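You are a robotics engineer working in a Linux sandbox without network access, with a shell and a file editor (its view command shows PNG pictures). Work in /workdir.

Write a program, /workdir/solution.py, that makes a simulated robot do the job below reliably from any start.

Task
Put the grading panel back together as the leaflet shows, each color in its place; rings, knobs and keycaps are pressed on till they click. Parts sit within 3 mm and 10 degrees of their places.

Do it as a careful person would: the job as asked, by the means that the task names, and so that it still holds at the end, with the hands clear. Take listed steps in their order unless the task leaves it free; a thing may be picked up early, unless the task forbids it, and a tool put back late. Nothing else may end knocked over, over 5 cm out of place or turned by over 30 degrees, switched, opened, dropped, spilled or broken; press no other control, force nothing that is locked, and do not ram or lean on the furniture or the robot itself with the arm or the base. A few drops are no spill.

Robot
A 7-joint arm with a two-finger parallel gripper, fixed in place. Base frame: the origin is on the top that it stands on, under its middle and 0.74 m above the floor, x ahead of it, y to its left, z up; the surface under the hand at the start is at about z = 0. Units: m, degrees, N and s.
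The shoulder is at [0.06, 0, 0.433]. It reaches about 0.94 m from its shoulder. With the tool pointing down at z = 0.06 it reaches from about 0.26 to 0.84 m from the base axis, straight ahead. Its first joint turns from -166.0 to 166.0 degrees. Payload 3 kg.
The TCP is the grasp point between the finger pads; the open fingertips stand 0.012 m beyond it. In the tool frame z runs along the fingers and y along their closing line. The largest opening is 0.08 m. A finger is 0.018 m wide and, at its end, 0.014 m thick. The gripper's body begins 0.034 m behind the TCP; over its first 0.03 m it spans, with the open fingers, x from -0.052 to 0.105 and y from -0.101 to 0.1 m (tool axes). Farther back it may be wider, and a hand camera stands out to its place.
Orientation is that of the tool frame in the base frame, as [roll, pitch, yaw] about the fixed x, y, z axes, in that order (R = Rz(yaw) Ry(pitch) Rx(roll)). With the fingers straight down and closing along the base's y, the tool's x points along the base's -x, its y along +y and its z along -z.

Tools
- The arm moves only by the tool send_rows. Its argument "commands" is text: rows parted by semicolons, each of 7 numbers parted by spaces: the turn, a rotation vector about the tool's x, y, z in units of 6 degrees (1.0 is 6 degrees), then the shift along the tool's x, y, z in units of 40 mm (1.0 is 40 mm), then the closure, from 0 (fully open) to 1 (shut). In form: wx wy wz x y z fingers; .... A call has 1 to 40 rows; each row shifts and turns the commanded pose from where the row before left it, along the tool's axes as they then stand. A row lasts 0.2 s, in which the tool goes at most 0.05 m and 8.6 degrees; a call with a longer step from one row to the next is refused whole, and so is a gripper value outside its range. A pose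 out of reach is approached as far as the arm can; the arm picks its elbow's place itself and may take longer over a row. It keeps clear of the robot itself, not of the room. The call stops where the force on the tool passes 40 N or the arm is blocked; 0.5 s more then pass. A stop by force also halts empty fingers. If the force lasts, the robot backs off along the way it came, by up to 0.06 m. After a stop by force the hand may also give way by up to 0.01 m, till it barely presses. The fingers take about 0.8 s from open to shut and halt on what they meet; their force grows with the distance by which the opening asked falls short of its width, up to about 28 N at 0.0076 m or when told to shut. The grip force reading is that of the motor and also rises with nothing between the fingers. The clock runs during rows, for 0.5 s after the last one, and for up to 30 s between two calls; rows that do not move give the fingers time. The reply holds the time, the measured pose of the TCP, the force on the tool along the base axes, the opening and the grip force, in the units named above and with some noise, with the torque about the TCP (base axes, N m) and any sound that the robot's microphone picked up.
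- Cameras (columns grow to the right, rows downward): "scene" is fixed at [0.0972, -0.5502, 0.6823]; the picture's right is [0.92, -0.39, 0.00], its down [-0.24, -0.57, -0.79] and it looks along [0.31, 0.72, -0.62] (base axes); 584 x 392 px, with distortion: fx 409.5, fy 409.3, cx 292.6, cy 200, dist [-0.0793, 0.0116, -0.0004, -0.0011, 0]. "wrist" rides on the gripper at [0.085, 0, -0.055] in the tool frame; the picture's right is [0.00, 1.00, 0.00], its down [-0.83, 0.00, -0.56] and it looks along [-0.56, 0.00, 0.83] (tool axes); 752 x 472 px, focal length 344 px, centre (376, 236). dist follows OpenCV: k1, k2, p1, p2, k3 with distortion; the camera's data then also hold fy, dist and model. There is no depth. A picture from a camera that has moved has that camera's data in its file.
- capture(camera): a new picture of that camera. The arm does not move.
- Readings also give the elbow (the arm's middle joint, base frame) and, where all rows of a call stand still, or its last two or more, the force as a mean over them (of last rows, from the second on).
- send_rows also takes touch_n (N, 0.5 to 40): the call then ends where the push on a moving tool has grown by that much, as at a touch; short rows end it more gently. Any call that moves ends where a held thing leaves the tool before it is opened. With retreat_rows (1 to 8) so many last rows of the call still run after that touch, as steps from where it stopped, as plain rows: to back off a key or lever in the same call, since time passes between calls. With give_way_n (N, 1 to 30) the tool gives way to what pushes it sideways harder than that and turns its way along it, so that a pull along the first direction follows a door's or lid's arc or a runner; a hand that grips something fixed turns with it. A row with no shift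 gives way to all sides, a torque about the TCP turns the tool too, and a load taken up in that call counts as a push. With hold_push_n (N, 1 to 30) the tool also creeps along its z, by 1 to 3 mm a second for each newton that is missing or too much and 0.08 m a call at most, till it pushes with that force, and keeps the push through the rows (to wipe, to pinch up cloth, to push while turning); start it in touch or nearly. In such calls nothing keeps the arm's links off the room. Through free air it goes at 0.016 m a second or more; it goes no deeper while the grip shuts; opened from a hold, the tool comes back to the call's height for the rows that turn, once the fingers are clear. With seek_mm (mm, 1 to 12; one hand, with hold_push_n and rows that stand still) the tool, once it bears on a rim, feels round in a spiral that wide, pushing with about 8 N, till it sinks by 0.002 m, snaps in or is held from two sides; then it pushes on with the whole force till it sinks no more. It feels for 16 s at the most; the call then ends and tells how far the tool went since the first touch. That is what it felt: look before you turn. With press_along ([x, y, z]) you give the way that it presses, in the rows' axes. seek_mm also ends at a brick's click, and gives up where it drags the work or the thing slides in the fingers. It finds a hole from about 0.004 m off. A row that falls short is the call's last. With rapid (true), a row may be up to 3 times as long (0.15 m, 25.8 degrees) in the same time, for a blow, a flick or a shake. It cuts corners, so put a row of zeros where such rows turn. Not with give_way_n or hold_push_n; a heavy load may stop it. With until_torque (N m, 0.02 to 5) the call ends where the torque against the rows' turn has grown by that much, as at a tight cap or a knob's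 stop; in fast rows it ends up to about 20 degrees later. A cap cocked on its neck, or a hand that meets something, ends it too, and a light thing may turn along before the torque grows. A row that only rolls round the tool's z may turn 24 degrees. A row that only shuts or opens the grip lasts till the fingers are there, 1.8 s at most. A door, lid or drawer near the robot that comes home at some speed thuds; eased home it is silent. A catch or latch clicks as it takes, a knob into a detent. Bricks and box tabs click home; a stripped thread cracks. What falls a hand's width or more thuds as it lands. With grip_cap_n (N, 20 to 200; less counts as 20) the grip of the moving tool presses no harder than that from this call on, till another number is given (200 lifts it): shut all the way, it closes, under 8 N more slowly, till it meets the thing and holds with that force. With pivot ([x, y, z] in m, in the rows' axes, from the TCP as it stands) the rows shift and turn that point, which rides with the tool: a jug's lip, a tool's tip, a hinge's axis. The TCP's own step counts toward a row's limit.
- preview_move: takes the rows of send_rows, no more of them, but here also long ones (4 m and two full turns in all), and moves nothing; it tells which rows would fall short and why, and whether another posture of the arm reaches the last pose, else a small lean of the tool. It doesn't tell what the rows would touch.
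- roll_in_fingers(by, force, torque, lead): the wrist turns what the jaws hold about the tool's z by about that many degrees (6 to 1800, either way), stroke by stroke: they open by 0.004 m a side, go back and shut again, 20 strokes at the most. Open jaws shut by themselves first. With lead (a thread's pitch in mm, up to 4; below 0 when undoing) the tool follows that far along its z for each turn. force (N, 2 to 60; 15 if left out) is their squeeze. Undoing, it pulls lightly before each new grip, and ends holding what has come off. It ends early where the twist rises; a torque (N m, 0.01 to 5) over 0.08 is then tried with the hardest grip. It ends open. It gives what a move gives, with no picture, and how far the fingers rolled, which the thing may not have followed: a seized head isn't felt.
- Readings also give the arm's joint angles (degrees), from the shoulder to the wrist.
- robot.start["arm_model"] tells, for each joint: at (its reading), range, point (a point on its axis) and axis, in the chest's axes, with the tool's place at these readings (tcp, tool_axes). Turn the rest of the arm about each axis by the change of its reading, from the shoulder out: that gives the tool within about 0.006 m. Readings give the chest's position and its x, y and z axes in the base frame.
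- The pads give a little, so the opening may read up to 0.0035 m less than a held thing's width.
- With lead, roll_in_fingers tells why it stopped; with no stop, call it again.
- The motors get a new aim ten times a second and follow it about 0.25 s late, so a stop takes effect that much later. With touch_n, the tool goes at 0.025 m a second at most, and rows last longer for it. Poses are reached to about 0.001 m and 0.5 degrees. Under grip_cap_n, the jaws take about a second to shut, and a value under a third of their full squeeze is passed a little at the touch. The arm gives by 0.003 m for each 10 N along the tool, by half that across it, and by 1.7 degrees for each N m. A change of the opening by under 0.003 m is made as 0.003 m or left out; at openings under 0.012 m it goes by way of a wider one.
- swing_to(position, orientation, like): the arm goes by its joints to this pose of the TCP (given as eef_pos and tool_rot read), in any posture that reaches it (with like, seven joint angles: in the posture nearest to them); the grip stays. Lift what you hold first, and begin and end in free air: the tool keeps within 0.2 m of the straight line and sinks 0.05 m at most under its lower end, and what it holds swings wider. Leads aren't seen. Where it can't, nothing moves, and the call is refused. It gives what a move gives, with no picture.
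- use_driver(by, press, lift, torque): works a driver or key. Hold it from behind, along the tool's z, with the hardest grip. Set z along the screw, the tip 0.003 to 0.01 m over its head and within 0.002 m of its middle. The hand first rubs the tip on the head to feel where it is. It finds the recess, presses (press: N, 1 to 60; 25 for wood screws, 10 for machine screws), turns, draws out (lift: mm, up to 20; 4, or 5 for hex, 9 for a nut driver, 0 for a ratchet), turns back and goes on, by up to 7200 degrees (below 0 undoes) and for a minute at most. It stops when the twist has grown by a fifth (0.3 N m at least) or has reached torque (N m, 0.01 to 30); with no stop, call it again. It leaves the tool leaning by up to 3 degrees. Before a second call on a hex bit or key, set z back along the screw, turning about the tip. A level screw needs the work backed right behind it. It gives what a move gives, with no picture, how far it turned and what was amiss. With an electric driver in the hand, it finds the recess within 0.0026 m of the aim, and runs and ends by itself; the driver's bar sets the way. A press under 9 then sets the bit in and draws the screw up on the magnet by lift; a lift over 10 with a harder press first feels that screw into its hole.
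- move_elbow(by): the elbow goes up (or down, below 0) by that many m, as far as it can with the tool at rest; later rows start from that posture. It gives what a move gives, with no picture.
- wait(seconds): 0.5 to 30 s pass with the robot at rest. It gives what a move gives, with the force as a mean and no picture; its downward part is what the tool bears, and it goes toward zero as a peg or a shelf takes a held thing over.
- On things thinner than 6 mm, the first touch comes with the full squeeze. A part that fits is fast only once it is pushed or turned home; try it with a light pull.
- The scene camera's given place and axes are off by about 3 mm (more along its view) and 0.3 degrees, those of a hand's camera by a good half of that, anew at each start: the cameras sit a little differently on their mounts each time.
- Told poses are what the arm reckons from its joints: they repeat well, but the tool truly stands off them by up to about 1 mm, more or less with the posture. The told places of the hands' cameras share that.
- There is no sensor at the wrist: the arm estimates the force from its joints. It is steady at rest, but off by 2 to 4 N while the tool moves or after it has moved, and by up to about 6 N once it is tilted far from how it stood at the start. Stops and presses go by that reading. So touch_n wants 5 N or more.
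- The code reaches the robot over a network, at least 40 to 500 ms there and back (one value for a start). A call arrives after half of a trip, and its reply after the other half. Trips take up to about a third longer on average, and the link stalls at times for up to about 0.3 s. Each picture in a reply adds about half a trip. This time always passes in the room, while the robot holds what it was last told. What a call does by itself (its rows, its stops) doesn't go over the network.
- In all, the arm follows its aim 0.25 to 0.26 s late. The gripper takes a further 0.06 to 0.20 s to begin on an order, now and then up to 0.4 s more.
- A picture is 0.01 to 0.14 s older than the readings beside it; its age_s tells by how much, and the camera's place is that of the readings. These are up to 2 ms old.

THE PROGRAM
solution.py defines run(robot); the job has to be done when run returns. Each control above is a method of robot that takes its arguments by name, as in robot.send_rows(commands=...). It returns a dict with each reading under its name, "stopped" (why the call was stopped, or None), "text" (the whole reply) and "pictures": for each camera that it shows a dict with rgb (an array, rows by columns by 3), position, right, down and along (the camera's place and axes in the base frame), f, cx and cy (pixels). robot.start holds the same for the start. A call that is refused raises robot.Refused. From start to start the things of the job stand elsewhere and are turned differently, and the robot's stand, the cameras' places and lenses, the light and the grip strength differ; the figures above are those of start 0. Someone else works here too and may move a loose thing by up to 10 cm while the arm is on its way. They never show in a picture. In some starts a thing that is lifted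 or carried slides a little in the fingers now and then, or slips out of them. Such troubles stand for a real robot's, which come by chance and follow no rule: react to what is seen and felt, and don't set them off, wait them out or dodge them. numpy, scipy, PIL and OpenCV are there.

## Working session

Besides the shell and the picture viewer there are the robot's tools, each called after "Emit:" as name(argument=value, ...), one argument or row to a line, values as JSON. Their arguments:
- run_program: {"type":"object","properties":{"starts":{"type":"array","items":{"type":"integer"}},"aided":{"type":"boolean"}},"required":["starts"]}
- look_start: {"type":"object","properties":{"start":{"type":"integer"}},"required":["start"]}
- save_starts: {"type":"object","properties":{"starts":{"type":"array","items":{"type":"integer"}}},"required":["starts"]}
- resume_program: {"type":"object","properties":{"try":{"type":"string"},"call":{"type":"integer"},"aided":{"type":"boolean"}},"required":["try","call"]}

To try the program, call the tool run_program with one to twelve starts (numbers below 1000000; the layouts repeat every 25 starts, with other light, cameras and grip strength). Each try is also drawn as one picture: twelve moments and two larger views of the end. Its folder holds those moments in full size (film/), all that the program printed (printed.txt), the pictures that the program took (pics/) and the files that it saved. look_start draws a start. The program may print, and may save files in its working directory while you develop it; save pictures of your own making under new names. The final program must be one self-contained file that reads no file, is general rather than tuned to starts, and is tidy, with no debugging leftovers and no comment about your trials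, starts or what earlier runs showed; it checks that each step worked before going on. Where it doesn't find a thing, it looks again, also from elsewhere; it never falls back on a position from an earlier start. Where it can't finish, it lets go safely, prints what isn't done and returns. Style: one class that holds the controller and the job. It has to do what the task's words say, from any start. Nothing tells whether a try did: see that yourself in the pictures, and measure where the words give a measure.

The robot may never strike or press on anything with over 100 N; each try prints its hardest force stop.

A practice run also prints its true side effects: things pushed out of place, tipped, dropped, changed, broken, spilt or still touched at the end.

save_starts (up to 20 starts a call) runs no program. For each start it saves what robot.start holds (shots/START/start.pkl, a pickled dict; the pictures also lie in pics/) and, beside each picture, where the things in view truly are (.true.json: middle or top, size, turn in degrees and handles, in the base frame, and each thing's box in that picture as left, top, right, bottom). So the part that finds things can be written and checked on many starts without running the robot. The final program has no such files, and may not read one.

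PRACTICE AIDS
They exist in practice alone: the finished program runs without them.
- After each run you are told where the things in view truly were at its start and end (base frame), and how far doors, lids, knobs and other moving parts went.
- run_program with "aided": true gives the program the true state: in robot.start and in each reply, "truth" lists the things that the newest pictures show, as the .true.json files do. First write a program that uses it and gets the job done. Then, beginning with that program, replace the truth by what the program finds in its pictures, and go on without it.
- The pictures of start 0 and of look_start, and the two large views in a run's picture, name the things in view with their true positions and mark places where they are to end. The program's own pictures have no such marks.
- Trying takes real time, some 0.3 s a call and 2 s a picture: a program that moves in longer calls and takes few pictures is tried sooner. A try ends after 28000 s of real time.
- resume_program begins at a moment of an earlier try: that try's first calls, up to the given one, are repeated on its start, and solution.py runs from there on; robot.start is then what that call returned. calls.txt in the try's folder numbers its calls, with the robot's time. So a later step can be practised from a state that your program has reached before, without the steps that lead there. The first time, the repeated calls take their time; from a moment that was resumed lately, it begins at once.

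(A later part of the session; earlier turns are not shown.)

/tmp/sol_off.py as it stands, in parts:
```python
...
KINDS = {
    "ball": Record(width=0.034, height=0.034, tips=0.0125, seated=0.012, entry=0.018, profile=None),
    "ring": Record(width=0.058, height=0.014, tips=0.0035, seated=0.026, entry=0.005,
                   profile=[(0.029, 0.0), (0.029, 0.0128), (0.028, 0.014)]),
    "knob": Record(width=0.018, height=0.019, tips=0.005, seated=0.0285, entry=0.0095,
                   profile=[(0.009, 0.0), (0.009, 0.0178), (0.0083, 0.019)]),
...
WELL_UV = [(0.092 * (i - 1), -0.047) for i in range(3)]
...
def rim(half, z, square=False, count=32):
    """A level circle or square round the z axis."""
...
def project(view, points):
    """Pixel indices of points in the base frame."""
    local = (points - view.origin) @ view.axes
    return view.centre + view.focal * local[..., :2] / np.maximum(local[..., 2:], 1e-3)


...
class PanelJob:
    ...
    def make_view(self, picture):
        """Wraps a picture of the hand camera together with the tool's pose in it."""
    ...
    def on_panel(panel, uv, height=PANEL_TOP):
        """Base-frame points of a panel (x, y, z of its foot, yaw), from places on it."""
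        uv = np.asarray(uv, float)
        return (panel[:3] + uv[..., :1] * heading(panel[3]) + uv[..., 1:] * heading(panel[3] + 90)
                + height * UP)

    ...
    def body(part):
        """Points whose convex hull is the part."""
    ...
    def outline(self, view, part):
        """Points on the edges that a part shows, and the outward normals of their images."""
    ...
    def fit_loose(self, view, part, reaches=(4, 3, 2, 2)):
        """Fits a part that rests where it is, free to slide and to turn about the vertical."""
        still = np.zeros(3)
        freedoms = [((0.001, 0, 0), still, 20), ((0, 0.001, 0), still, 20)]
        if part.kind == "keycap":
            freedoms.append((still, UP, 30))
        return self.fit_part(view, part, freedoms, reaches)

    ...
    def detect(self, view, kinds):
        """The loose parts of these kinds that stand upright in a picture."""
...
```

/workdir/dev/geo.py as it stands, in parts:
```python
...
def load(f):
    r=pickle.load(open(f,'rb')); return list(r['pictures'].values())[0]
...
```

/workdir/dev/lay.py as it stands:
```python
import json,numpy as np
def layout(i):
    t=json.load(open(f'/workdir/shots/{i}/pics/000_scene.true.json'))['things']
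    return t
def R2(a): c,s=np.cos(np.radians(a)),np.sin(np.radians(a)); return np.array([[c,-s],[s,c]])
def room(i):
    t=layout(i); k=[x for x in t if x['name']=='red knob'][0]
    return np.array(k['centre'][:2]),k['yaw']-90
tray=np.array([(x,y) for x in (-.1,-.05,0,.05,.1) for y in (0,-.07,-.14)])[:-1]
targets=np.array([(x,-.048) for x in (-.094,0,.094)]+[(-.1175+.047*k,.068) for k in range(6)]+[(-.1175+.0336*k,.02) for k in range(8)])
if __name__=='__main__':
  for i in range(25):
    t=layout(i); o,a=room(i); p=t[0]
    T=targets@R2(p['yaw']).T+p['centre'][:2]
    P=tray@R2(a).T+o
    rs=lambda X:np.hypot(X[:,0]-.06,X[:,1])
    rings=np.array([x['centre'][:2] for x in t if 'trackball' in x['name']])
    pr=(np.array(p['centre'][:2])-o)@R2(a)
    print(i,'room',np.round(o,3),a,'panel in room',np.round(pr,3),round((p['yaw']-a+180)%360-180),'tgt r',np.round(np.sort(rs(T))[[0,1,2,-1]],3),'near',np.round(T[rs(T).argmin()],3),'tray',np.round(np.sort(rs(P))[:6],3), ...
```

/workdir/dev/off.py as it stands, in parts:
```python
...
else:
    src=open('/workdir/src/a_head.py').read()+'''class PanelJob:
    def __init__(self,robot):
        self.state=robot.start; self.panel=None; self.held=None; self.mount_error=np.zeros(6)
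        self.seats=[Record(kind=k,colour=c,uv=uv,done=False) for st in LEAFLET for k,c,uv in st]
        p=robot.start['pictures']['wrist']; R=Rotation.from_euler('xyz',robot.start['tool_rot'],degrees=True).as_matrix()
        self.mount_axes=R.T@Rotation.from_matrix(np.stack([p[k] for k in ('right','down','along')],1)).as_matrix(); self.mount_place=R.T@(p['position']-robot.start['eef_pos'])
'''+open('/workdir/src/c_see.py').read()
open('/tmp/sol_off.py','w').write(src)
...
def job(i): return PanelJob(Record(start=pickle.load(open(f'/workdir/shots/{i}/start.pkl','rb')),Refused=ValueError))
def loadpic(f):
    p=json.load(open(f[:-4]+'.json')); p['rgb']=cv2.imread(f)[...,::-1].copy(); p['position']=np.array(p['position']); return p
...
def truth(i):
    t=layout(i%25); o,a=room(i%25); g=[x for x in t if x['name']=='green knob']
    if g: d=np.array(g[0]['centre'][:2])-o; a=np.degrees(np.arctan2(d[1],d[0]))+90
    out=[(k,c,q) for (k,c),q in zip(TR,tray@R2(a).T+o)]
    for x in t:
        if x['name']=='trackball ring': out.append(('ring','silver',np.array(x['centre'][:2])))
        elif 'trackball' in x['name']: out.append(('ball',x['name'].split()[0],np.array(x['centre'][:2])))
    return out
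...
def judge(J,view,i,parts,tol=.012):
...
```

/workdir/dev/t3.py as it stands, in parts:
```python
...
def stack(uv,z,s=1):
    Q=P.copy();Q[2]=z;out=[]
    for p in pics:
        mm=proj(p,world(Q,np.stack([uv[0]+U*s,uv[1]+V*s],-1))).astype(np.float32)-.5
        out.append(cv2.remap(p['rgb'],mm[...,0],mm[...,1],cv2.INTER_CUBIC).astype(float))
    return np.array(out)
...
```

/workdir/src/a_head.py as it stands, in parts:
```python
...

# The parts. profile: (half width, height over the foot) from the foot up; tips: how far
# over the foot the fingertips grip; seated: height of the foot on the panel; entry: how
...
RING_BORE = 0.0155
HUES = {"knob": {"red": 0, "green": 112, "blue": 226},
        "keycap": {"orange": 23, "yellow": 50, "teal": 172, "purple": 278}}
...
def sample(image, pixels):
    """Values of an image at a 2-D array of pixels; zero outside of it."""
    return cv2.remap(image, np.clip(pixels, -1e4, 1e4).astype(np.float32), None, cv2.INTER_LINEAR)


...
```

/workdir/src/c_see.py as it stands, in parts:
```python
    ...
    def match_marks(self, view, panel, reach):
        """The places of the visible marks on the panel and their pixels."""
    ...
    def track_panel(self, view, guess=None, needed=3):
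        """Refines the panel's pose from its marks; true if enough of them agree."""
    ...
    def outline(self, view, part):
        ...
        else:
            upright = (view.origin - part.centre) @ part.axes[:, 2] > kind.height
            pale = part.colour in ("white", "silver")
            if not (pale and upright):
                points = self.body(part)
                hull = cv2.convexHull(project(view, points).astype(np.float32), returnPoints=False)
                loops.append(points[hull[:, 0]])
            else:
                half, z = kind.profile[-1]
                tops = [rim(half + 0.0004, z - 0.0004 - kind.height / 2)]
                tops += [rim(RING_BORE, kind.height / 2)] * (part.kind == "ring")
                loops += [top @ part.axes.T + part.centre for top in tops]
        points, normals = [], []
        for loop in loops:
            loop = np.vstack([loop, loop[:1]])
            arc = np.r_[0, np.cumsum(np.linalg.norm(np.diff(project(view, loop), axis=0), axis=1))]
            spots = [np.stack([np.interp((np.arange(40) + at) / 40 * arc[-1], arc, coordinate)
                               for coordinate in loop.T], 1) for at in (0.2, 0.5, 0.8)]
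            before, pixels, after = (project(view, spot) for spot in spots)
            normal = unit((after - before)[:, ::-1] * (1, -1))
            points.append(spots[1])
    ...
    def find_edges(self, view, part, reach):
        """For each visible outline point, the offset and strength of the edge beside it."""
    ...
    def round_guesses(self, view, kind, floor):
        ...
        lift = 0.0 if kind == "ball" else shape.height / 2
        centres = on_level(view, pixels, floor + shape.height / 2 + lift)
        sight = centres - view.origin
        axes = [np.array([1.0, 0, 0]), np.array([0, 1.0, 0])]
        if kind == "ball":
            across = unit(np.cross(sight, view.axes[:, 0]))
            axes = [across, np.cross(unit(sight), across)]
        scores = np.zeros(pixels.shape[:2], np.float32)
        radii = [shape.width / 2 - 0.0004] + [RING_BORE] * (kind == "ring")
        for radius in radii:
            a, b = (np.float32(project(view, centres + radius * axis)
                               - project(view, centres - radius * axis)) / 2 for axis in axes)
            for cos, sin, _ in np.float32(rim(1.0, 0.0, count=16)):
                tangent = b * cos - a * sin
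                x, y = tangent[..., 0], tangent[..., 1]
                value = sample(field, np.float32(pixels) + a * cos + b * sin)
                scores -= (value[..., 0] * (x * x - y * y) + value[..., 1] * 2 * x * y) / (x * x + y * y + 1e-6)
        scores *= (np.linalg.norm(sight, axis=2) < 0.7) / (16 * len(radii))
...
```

```bash
cd /workdir/dev; cat > t7.py <<'EOF'
from off import *
J=job(0); J.mount_error=np.array([0.97,-1.02,2.03,.064,-.124,.019]); J.panel=np.array([.34028,.25551,0,98.08])
tiles=[]
def crop(v,p,size=300):
    q=project(v,p.centre); half=KINDS[p.kind].width*.95*v.focal/((p.centre-v.origin)@v.axes[:,2])
    s=size/(2*half); M=np.array([[s,0,size/2-s*q[0]],[0,s,size/2-s*q[1]]])
    im=cv2.warpAffine(v.rgb,M,(size,size),flags=cv2.INTER_CUBIC); im=np.uint8(np.clip(im*1.3,0,255))
    for x in project(v,J.outline(v,p)[0]): cv2.circle(im,tuple(np.round(M@[*x,1]).astype(int)),1,(0,255,0),-1)
    cv2.putText(im,'%s %.2f'%(p.colour,p.quality),(4,14),0,.5,(255,255,0),1); return im
if __name__=='__main__':
  for n in ('ball_h','ring_h','knob0_h','key0_h','knob2_h'):
    r=pickle.load(open(f'/workdir/runs/007_start0/{n}.pkl','rb')); J.state=r['state']; v=J.make_view(r['pictures']['wrist'])
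    parts=J.detect(v,list(KINDS)); good,bad,miss=judge(J,v,0,parts,tol=.006)
    for p,t in good: tiles.append(crop(v,p,250)); print(n,p.kind,p.colour,round(p.quality,2),np.round(1000*(p.centre[:2]-t[2]),1))
    print('miss',[t[:2] for t in miss])
  tiles=tiles[:30]; tiles+= [0*tiles[0]]*(-len(tiles)%6)
  cv2.imwrite('a.jpg',np.vstack([np.hstack(tiles[k:k+6]) for k in range(0,len(tiles),6)])[...,::-1])
EOF
python3 t7.py
```

```text
ball_h ball black 0.6 [-0.9 -0.5]
ball_h ball white 0.75 [-0.7 -0.2]
ball_h ball grey 0.67 [-0.9 -0.3]
ball_h ring silver 0.53 [ 0.5 -5. ]
ball_h ring silver 0.57 [-3.1 -4.1]
ball_h ring silver 0.41 [-1.  -2.7]
miss []
ring_h ball grey 0.52 [-1.  -0.7]
ring_h ring silver 0.65 [-2.4 -1.6]
ring_h ring silver 0.63 [-0.4 -2.5]
ring_h ring silver 0.61 [-4.3 -1.7]
miss [('ball', 'black')]
knob0_h knob red 0.67 [-0.4  0. ]
knob0_h knob green 0.6 [-0.6 -0. ]
knob0_h knob blue 0.56 [-0.2 -0.2]
knob0_h keycap orange 0.74 [-0.9  0.2]
knob0_h keycap yellow 0.69 [-0.6 -0.1]
knob0_h keycap teal 0.89 [-0.6  0.1]
knob0_h keycap purple 0.76 [-0.7  0.2]
knob0_h knob white 0.8 [-1.2 -0.1]
knob0_h knob white 0.7 [-0.8  0.4]
miss []
key0_h keycap orange 0.75 [-0.7 -0.1]
key0_h keycap yellow 0.83 [-0.6 -0.2]
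key0_h keycap teal 0.59 [-0.8 -0. ]
key0_h keycap purple 0.91 [-0.7  0.2]
key0_h knob white 0.83 [-1.2 -0.3]
miss [('knob', 'red'), ('knob', 'blue')]
knob2_h knob blue 0.74 [-0.8 -0.6]
knob2_h keycap orange 0.84 [-0.7 -0.5]
knob2_h keycap yellow 0.76 [-0.4 -0.7]
knob2_h keycap teal 0.62 [-0.1 -0.4]
knob2_h keycap purple 0.92 [-0.5 -0.5]
knob2_h knob white 0.82 [-0.7 -0.7]
miss [('knob', 'red'), ('knob', 'green')]
```

View /workdir/dev/a.jpg

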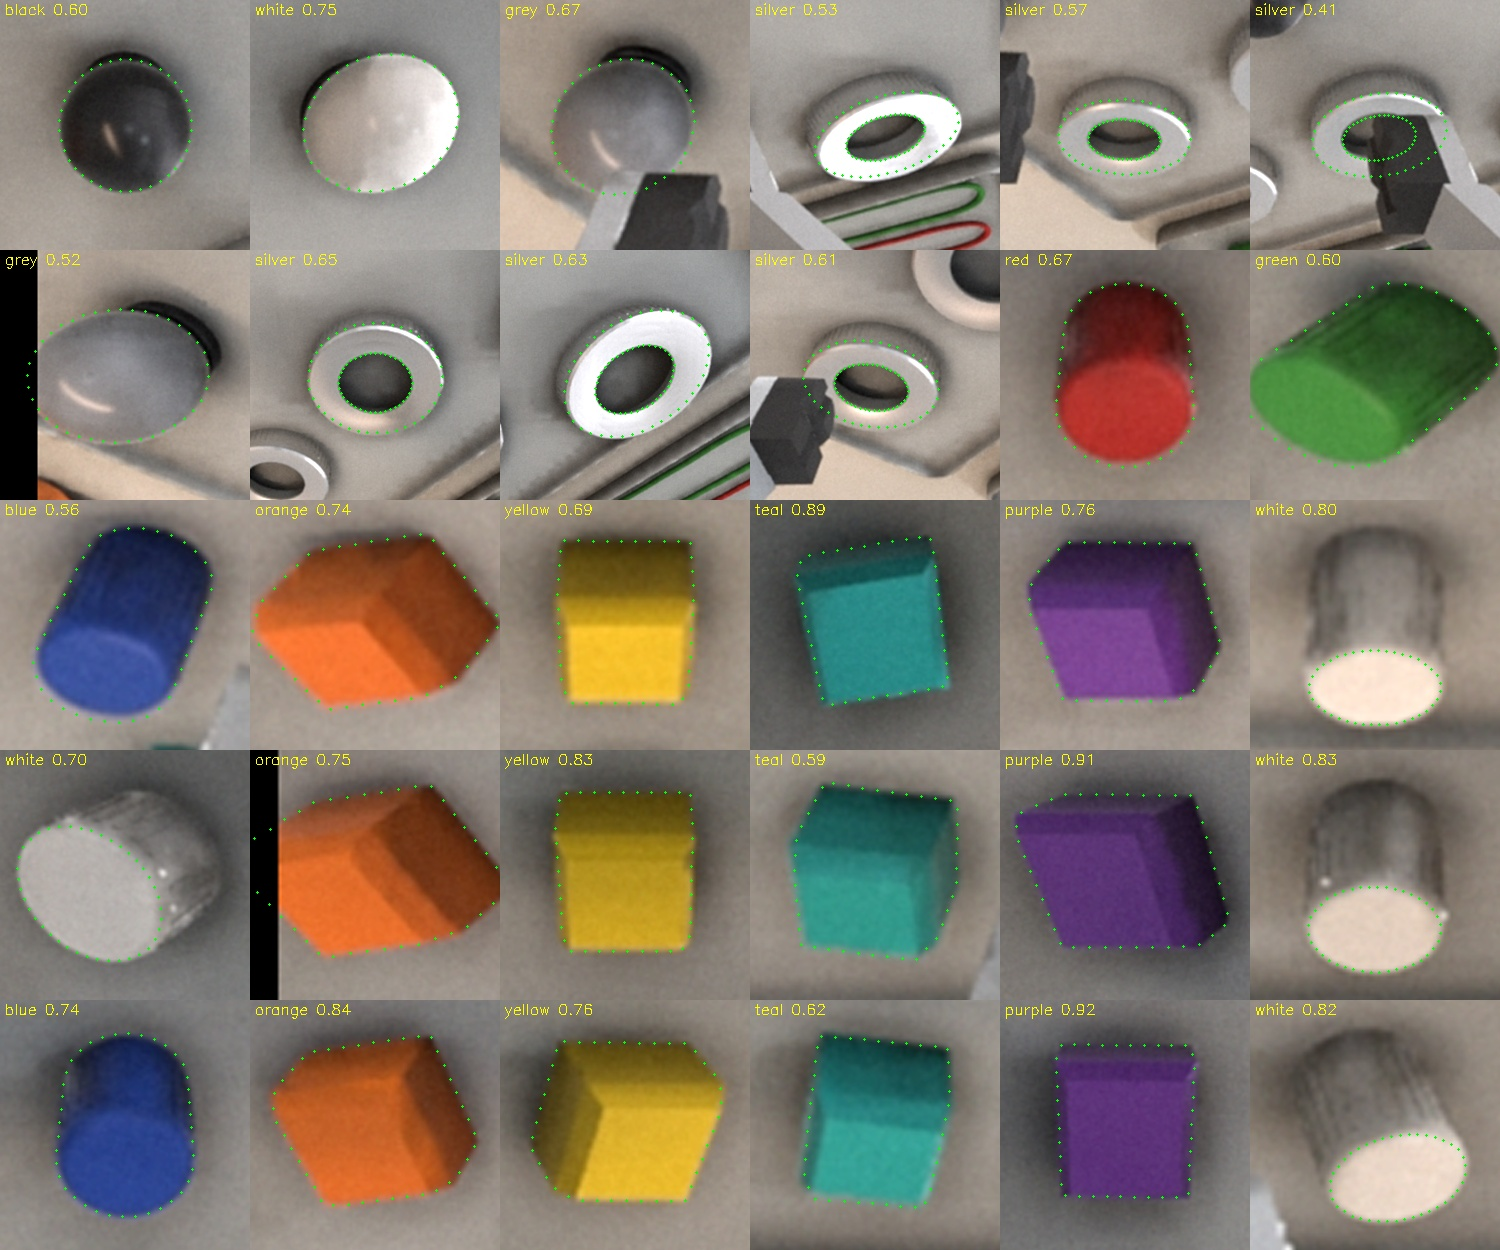

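```bash
cd /workdir/dev; python3 -c "
from lay import *
for t in layout(0)[:8]: print(t)
"; cat > t8.py <<'EOF'
from off import *
J=job(0); J.mount_error=np.array([0.97,-1.02,2.03,.064,-.124,.019]); J.panel=np.array([.34028,.25551,0,98.08])
def V(n):
    r=pickle.load(open(f'/workdir/runs/007_start0/{n}.pkl','rb')); J.state=r['state']; return J.make_view(r['pictures']['wrist'])
tiles=[]
c0=J.on_panel(J.panel,WELL_UV[0],.04)
for n,c in (('ring_h',(.294,.59,.018)),('ring_t',None),('ring_e',c0),('key0_t',c0),('key0_e',c0),('ring_h',(.216,.632,.018))):
    v=V(n); c=np.array(c) if c is not None else v.tool
    q=project(v,c); half=.04*v.focal/((c-v.origin)@v.axes[:,2]); size=500
    s=size/(2*half); M=np.array([[s,0,size/2-s*q[0]],[0,s,size/2-s*q[1]]])
    im=cv2.warpAffine(v.rgb,M,(size,size),flags=cv2.INTER_CUBIC); im=np.uint8(np.clip(im*1.2,0,255))
    if n!='ring_t':
      for r,dz,col in ((.029,0,(0,255,0)),(.0155,0,(0,255,0)),(.029,-.014,(255,0,0))):
        for x in project(v,c+rim(r,dz,count=60)): cv2.circle(im,tuple(np.round(M@[*x,1]).astype(int)),1,col,-1)
    tiles.append(im)
cv2.imwrite('a.jpg',np.vstack([np.hstack(tiles[k:k+3]) for k in (0,3)])[...,::-1])
EOF
python3 t8.py
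```

```text
{'name': 'grading panel', 'centre': [0.342, 0.256, 0.019], 'size': [0.29, 0.18, 0.038], 'yaw': 98.0, 'tilt': 0, 'foot_top_z': [0.0, 0.038], 'box': [204, 166, 316, 253]}
{'name': 'black trackball', 'centre': [0.295, 0.49, 0.022], 'size': [0.034, 0.034, 0.034], 'yaw': 90.0, 'tilt': 0, 'foot_top_z': [0.005, 0.039], 'box': [210, 155, 222, 167]}
{'name': 'grey trackball', 'centre': [0.38, 0.49, 0.022], 'size': [0.034, 0.034, 0.034], 'yaw': 90.0, 'tilt': 0, 'foot_top_z': [0.005, 0.039], 'box': [237, 150, 249, 161]}
{'name': 'white trackball', 'centre': [0.21, 0.49, 0.022], 'size': [0.034, 0.034, 0.034], 'yaw': 90.0, 'tilt': 0, 'foot_top_z': [0.005, 0.039], 'box': [182, 162, 194, 173]}
{'name': 'trackball ring', 'centre': [0.217, 0.632, 0.011], 'size': [0.058, 0.058, 0.014], 'yaw': -107.0, 'tilt': 0, 'foot_top_z': [0.004, 0.018], 'box': [172, 141, 191, 154]}
{'name': 'trackball ring', 'centre': [0.295, 0.59, 0.011], 'size': [0.058, 0.058, 0.014], 'yaw': 90.0, 'tilt': 0, 'foot_top_z': [0.004, 0.018], 'box': [199, 142, 218, 155]}
{'name': 'trackball ring', 'centre': [0.38, 0.59, 0.011], 'size': [0.058, 0.058, 0.014], 'yaw': 90.0, 'tilt': 0, 'foot_top_z': [0.004, 0.018], 'box': [225, 137, 244, 150]}
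{'name': 'red knob', 'centre': [0.284, 0.019, 0.014], 'size': [0.018, 0.018, 0.019], 'yaw': 90.0, 'tilt': 0, 'foot_top_z': [0.004, 0.023], 'box': [263, 268, 272, 281]}
```

View /workdir/dev/a.jpg

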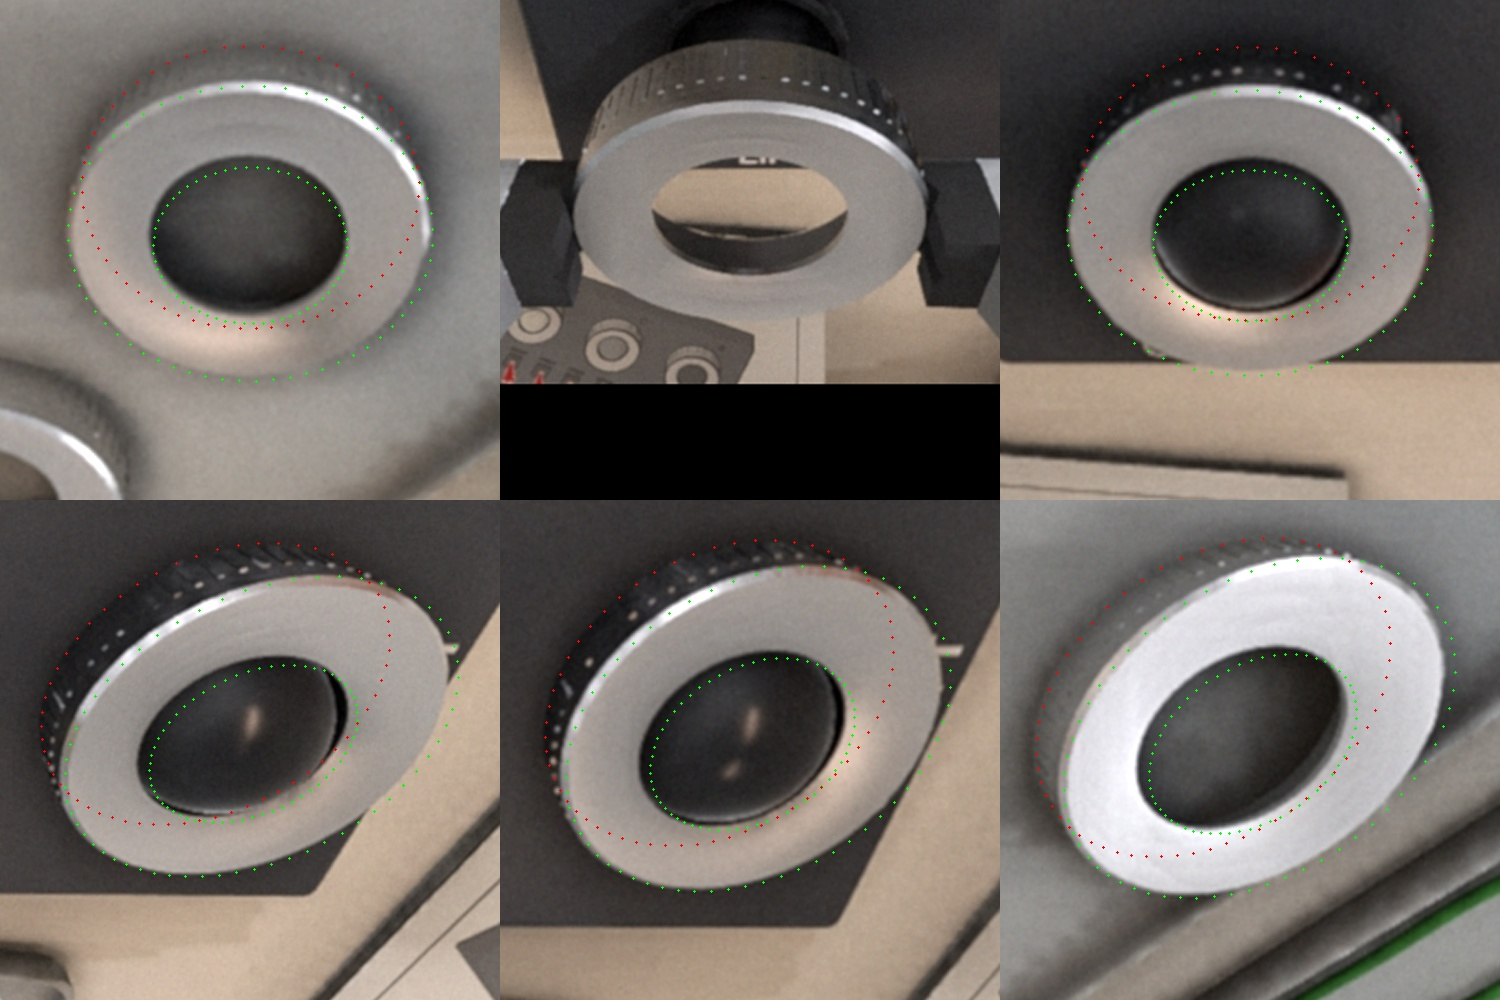

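```bash
cd /workdir; python3 - <<'EOF'
p='/workdir/src/a_head.py'; s=open(p).read()
a=s.index('# The parts. profile'); b=s.index('HUES = ')
s=s[:a]+'''# The parts. profile: (half width, height over the foot) from the foot up; faces: the same
# for the edges of a pale top; tips: how far over the foot the fingertips grip; seated:
# height of the foot on the panel; entry: how far over that the part meets its post.
KINDS = {
    "ball": Record(width=0.034, height=0.034, tips=0.0125, seated=0.012, entry=0.018, profile=None),
    "ring": Record(width=0.058, height=0.014, tips=0.0035, seated=0.026, entry=0.005,
                   profile=[(0.029, 0.0), (0.029, 0.0125), (0.0275, 0.014)],
                   faces=[(0.0286, 0.0128), (0.0157, 0.011)]),
    "knob": Record(width=0.018, height=0.019, tips=0.005, seated=0.0285, entry=0.0095,
                   profile=[(0.009, 0.0), (0.009, 0.0178), (0.0083, 0.019)], faces=[(0.0087, 0.0186)]),
    "keycap": Record(width=0.019, height=0.015, tips=0.003, seated=0.0295, entry=0.005,
                     profile=[(0.0094, 0.0), (0.0094, 0.010), (0.0079, 0.015)]),
}
'''+s[b:]
open(p,'w').write(s)
p='/workdir/src/c_see.py'; s=open(p).read()
s=s.replace('''                half, z = kind.profile[-1]
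                tops = [rim(half + 0.0004, z - 0.0004 - kind.height / 2)]
                tops += [rim(RING_BORE, kind.height / 2)] * (part.kind == "ring")
                loops += [top @ part.axes.T + part.centre for top in tops]
''','''                loops += [rim(half, z - kind.height / 2) @ part.axes.T + part.centre for half, z in kind.faces]
''')
s=s.replace('''        radii = [shape.width / 2 - 0.0004] + [RING_BORE] * (kind == "ring")
''','''        radii = [shape.width / 2] if kind == "ball" else [half for half, _ in shape.faces]
''')
open(p,'w').write(s)
EOF
cd dev; cat > t9.py <<'EOF'
from off import *
J=job(0); J.mount_error=np.array([0.97,-1.02,2.03,.064,-.124,.019]); P0=np.array([.34028,.25551,0,98.08])
def V(n):
    r=pickle.load(open(f'/workdir/runs/007_start0/{n}.pkl','rb')); J.state=r['state']; return J.make_view(r['pictures']['wrist'])
views={n[:-4]:V(n[:-4]) for n in os.listdir('/workdir/runs/007_start0') if n.endswith('.pkl')}
panels={}
for n,v in sorted(views.items()):
    if n[-1] in 'te':
        ok=J.track_panel(v,P0); print(n,ok,len(J.match_marks(v,J.panel,.002)[0]),np.round((J.panel-P0)*[1e3,1e3,1e3,1],2))
        if ok: panels[n]=J.panel.copy()
def solve(obs,setp,x0,name,iters=4):
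    x=np.array(x0,float)
    for it in range(iters):
        tg=[]
        for v,p in obs(x):
            setp(x); e=J.find_edges(v,p,3); tg.append((project(v,e.points)+e.offsets[:,None]*e.normals,e.normals,np.minimum(e.strength/.04,1)))
        def res(y):
            setp(y); out=[]
            for (v,p),(t,n,w) in zip(obs(y),tg):
                out.append(w*((project(v,J.outline(v,p)[0])-t)*n).sum(1))
            return np.r_[np.concatenate(out),.3*(y-x0)]
        f=least_squares(res,x,loss='cauchy',f_scale=.5,diff_step=None,x_scale=1,jac='3-point'); x=f.x
    print(name,np.round(x,2),'med',np.median(abs(f.fun)).round(2)); return x
K=KINDS['ring']
def setp(x): K.faces=[(x[0]/1e3,x[1]/1e3),(x[2]/1e3,x[3]/1e3)]
def obs(x): return [(views[n],Record(kind='ring',colour='silver',axes=np.eye(3),centre=J.on_panel(panels[n],np.add(WELL_UV[0],x[4:6]/1e3),.033))) for n in ('ring_e','key0_t','key0_e','key1_t','key1_e','knob0_e','knob1_e') if n in panels]
solve(obs,setp,[28.6,12.8,15.7,11,0,0],'seated ring')
R=[np.array(c) for c in ((.217,.632),(.295,.59),(.38,.59))]
def obs(x): return [(views[n],Record(kind='ring',colour='silver',axes=np.eye(3),centre=np.r_[R[k]+x[4+2*k:6+2*k]/1e3,.011])) for n in ('ring_h','ball_h') for k in range(3)]
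solve(obs,setp,[28.6,12.8,15.7,11]+[-.7,-.3]*3,'tray ring')
T=truth(0)
for kind,cols in (('knob',['white']),('knob',['red','green','blue']),('keycap',list(HUES['keycap']))):
    K=KINDS[kind]; O=[]
    for n in ('knob0_h','knob1_h','knob2_h','key0_h','key1_h','knob0_g','key0_g'):
        v=views[n]; good,_,_=judge(J,v,0,J.detect(v,[kind]),.004)
        O+=[(v,p,[id(t[2]) for t in [t]],tuple(np.round(t[2],3))) for p,t in good if p.colour in cols and p.shown>.99]
    keys=sorted({o[3] for o in O}); mean={k:np.mean([o[1].centre[:2] for o in O if o[3]==k],0) for k in keys}
    print(kind,cols,len(O),'spread',np.round(1e3*np.std([o[1].centre[:2]-mean[o[3]] for o in O],0),2))
    if cols==['white']:
        x0=[8.7,18.6]
        def setp(x): K.faces=[(x[0]/1e3,x[1]/1e3)]
    else:
        x0=list(np.ravel(K.profile)*1e3)
        def setp(x): K.profile=[(x[2*k]/1e3,x[2*k+1]/1e3) for k in range(3)]
    m=len(x0)
    def obs(x): return [(o[0],Record(kind=kind,colour=o[1].colour,axes=o[1].axes,centre=np.r_[mean[o[3]]+x[m+2*keys.index(o[3]):][:2]/1e3,o[1].centre[2]])) for o in O]
    solve(obs,setp,x0+[0,0]*len(keys),kind,2)
EOF
time python3 t9.py
```

```text
ball_e True 8 [ 0.33 -0.08  0.01  0.05]
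ball_t True 5 [ 0.25 -0.15 -0.43  0.04]
key0_e True 3 [-0.03 -0.33 -0.3  -0.07]
key0_t True 3 [ 0.13 -0.31 -0.2  -0.17]
key1_e True 7 [-0.2  -0.19 -0.32 -0.18]
key1_t True 5 [-0.19 -0.31 -0.13 -0.06]
knob0_e True 4 [ 0.01 -0.25 -0.03 -0.06]
knob0_t True 5 [ 0.01 -0.23 -0.07 -0.04]
knob1_e True 4 [-0.16 -0.14  0.09 -0.13]
knob1_t True 4 [ 0.08 -0.22 -0.12 -0.16]
knob2_e True 3 [-0.21 -0.23 -0.24 -0.18]
knob2_t True 4 [-0.15  0.03 -0.22 -0.24]
ring_e True 7 [ 0.16  0.08 -0.18 -0.04]
ring_t True 5 [ 0.23  0.1  -0.21  0.04]
seated ring [29.33 13.07 15.97 11.95  0.1   0.37] med 0.22
tray ring [29.22 12.36 15.83 10.97 -0.59 -0.06 -0.74 -0.26 -0.38 -0.21] med 0.19
knob ['white'] 9 spread [0.3  0.47]
knob [ 8.97 17.83 -0.12 -0.13  0.97  0.35] med 0.38
knob ['red', 'green', 'blue'] 8 spread [0.31 0.18]
knob [ 8.810e+00 -3.600e-01  8.770e+00  1.717e+01  8.060e+00  1.791e+01
  3.600e-01 -2.600e-01  1.000e-01 -5.000e-02  1.700e-01  1.000e-02] med 0.29
keycap ['orange', 'yellow', 'teal', 'purple'] 26 spread [0.25 0.33]
keycap [ 9.370e+00  1.200e-01  9.410e+00  9.990e+00  7.800e+00  1.492e+01
  8.000e-02 -7.000e-02 -1.000e-02 -1.000e-02 -9.000e-02  0.000e+00
 -4.000e-02 -6.000e-02  8.000e-02  3.000e-02 -4.000e-02  1.000e-02
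 -2.000e-02 -1.000e-02  5.000e-02 -3.000e-02] med 0.5
real	0m11.341s
user	0m12.983s
sys	0m0.374s
```

```bash
cd /workdir; python3 - <<'EOF'
p='/workdir/src/a_head.py'; s=open(p).read()
s=s.replace("faces=[(0.0286, 0.0128), (0.0157, 0.011)]","faces=[(0.0292, 0.0124), (0.0159, 0.011)]")
s=s.replace('''width=0.018, height=0.019, tips=0.005, seated=0.0285, entry=0.0095,
                   profile=[(0.009, 0.0), (0.009, 0.0178), (0.0083, 0.019)], faces=[(0.0087, 0.0186)])''','''width=0.018, height=0.018, tips=0.005, seated=0.0285, entry=0.0095,
                   profile=[(0.0089, 0.0), (0.0089, 0.0173), (0.0081, 0.018)], faces=[(0.0089, 0.0178)])''')
s=s.replace("tips=0.0035, seated=0.026,","tips=0.0035, seated=0.0265,")
open(p,'w').write(s)
EOF
cd dev; cat > t6.py <<'EOF'
from off import *
def feats(J,v,p):
    K=KINDS[p.kind]
    if not hasattr(v,'rough'):
        v.rough=np.sqrt(sum((cv2.Sobel(v.tones,cv2.CV_32F,*d)/8)**2 for d in ((1,0),(0,1))).sum(2))
    px=project(v,J.body(p)); hull=cv2.convexHull(px.astype(np.float32))[:,0]; mid=hull.mean(0)
    sc=v.focal/np.linalg.norm(p.centre-v.origin)
    ang=np.arange(48)*2*np.pi/48; d=np.c_[np.cos(ang),np.sin(ang)]
    ext=hull[(hull@d.T).argmax(0)]
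    out=np.stack([ext+d*(2.5+m*sc) for m in (.002,.005,.008,.011)])
    fr=sample(v.free,out)>.99; g=sample(v.rough,out)[fr]
    if p.kind=='ball': inn=np.stack([mid+(ext-mid)*s for s in (.2,.4,.6)])
    elif p.kind=='ring': inn=project(v,np.stack([p.centre+rim(r,.005) for r in (.0205,.0225,.0245)]))
    else: inn=project(v,np.stack([p.centre+rim(r,K.height/2) for r in (.001,.003,.0045)]))
    gi=sample(v.rough,inn)[sample(v.free,inn)>.99]
    f=lambda g,q:np.percentile(g,q) if len(g) else 1
    return [f(g,50),f(g,75),f(gi,50),f(gi,75)]
rec=[]
for d in sorted(glob.glob('/workdir/runs/009_start*')):
    if not os.path.exists(d+'/cal.json'): continue
    i=int(d.split('start')[1]); c=json.load(open(d+'/cal.json'))
    J=job(i); J.panel=np.array(c['panel']); J.mount_error=np.array(c['err'])
    for f in sorted(glob.glob(d+'/pics/*_wrist.png'))[1:]:
        v=J.make_view(loadpic(f)); parts=J.detect(v,list(KINDS)); good,bad,miss=judge(J,v,i,parts,tol=.007)
        for p in parts: p.f=feats(J,v,p); p.dist=np.linalg.norm(p.centre-v.origin); p.origin=v.origin
        for p,t in good: rec.append((i,f,p,t))
        for p in bad: rec.append((i,f,p,None))
        for t in miss: rec.append((i,f,None,t,np.linalg.norm(np.r_[t[2],0]-v.origin)))
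pickle.dump(rec,open('/tmp/rec.pkl','wb'))
import matplotlib
EOF
python3 t6.py 2>&1 | tail -1; cat > t6b.py <<'EOF'
from off import *
rec=pickle.load(open('/tmp/rec.pkl','rb'))
groups={'ball':lambda p:p.kind=='ball','ring':lambda p:p.kind=='ring','wknob':lambda p:p.kind=='knob' and p.colour=='white','col':lambda p:p.kind in('knob','keycap') and p.colour!='white'}
rows=[]
for name,fn in groups.items():
    row=[]
    for k in range(4):
        im=np.full((330,370,3),255,np.uint8)
        for r in sorted([r for r in rec if r[2] is not None and fn(r[2])],key=lambda r:r[3] is not None):
            p=r[2]; cv2.circle(im,(int((p.quality-.25)*480),int(325-min(p.f[k],.1)*3200)),2,(0,160,0) if r[3] else (0,0,255),-1)
        cv2.putText(im,name+' '+['out50','out75','in50','in75'][k],(150,14),0,.5,(0,0,0),1); cv2.rectangle(im,(0,0),(369,329),(0,0,0))
        for y in (.02,.04,.06): cv2.line(im,(0,int(325-y*3200)),(370,int(325-y*3200)),(200,200,200))
        for x in (.5,.75): cv2.line(im,(int((x-.25)*480),0),(int((x-.25)*480),330),(200,200,200))
        row.append(im)
    rows.append(np.hstack(row))
cv2.imwrite('a.png',np.vstack(rows))
EOF
python3 t6b.py
```

```text
ModuleNotFoundError: No module named 'matplotlib'
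```

View /workdir/dev/a.png

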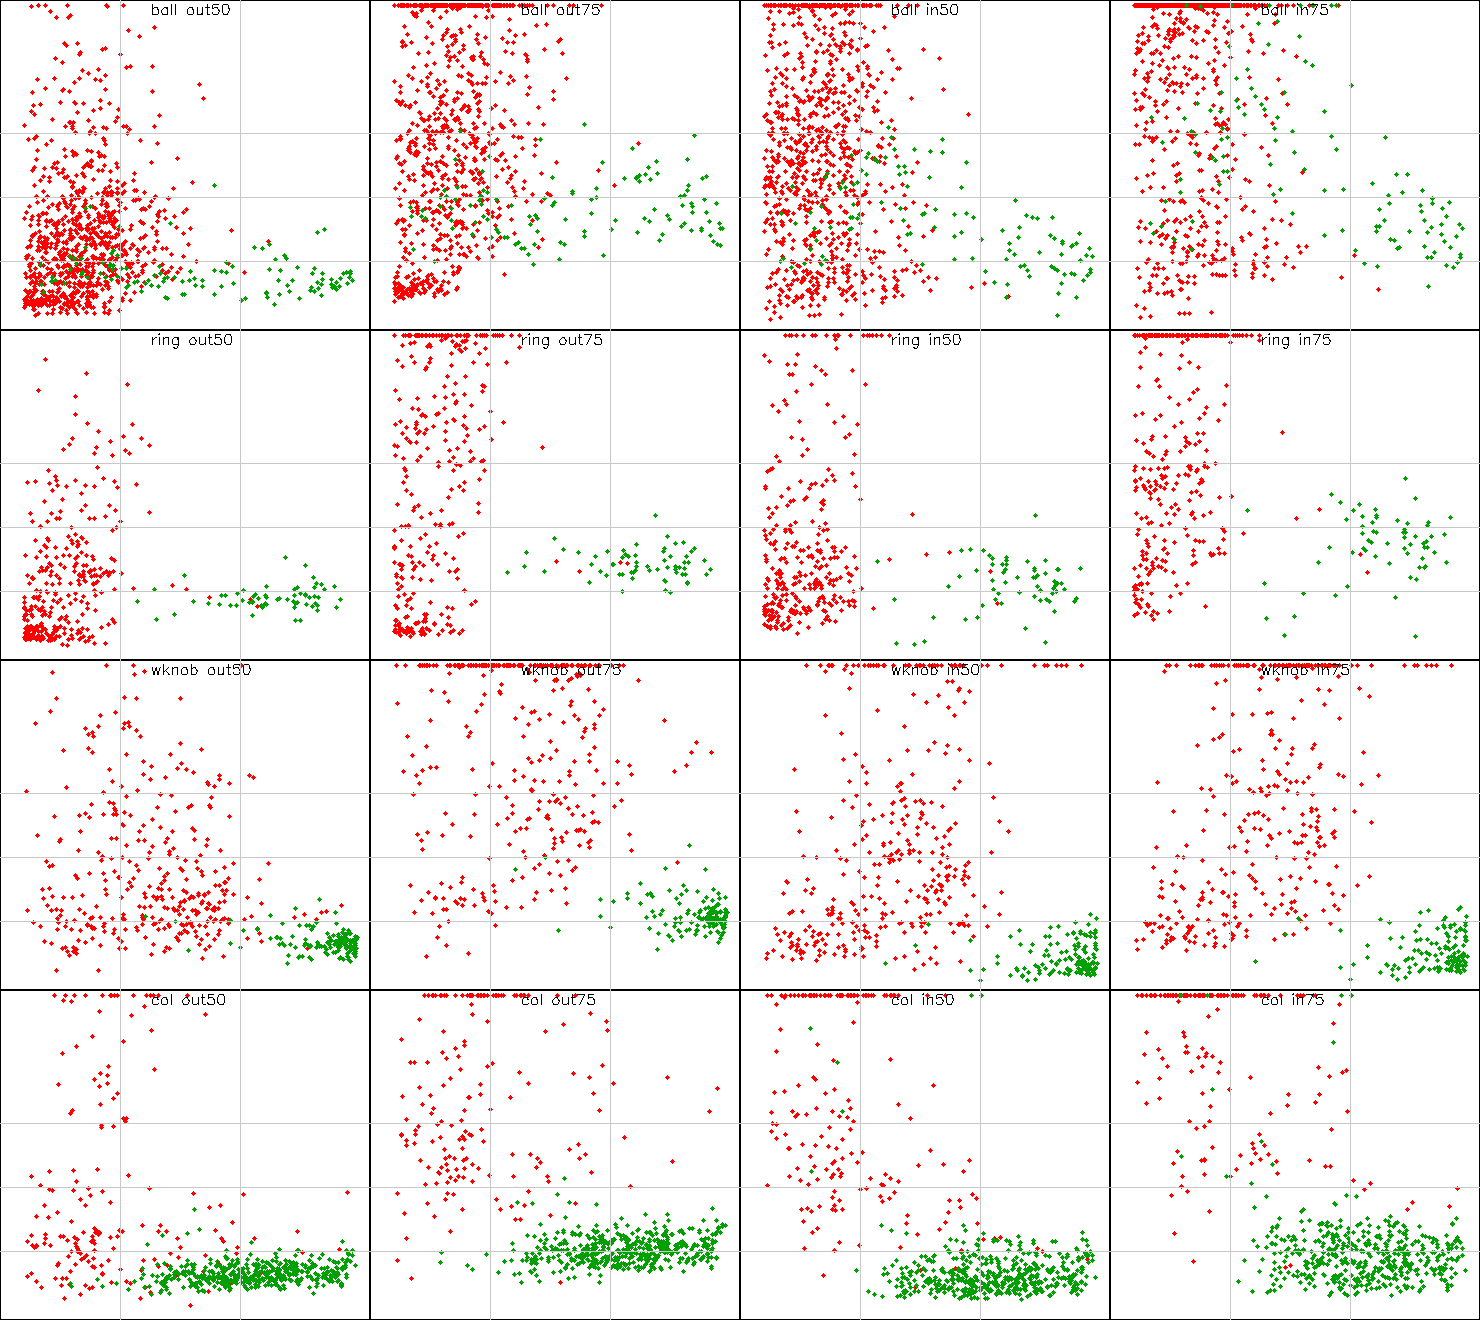

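```bash
cd /workdir/dev; cat > t10.py <<'EOF'
from t7 import *
tiles=[]
for d in sorted(glob.glob('/workdir/runs/009_start*')):
    if not os.path.exists(d+'/cal.json'): continue
    i=int(d.split('start')[1]); c=json.load(open(d+'/cal.json'))
    J=job(i); J.panel=np.array(c['panel']); J.mount_error=np.array(c['err']); row=[]
    for col in ('grey','black'):
      r=[]
      for f in sorted(glob.glob(d+'/pics/*_wrist.png'))[2:]:
        v=J.make_view(loadpic(f))
        for k,cc,xy in truth(i):
            if k=='ball' and cc==col:
                p=Record(kind=k,colour=cc,centre=np.r_[xy,.022],axes=np.eye(3))
                if sample(v.free,project(v,p.centre+rim(.02,0))[None]).min()>.99 and np.linalg.norm(p.centre-v.origin)<.65: r.append(crop(v,J.fit_loose(v,p,(2,2)),165))
      row+=(r+[np.zeros((165,165,3),np.uint8)]*6)[:5 if col=='grey' else 4]
    tiles.append(np.hstack(row))
cv2.imwrite('a.jpg',np.vstack(tiles)[...,::-1])
EOF
python3 t10.py
```

```text
(no output)
```

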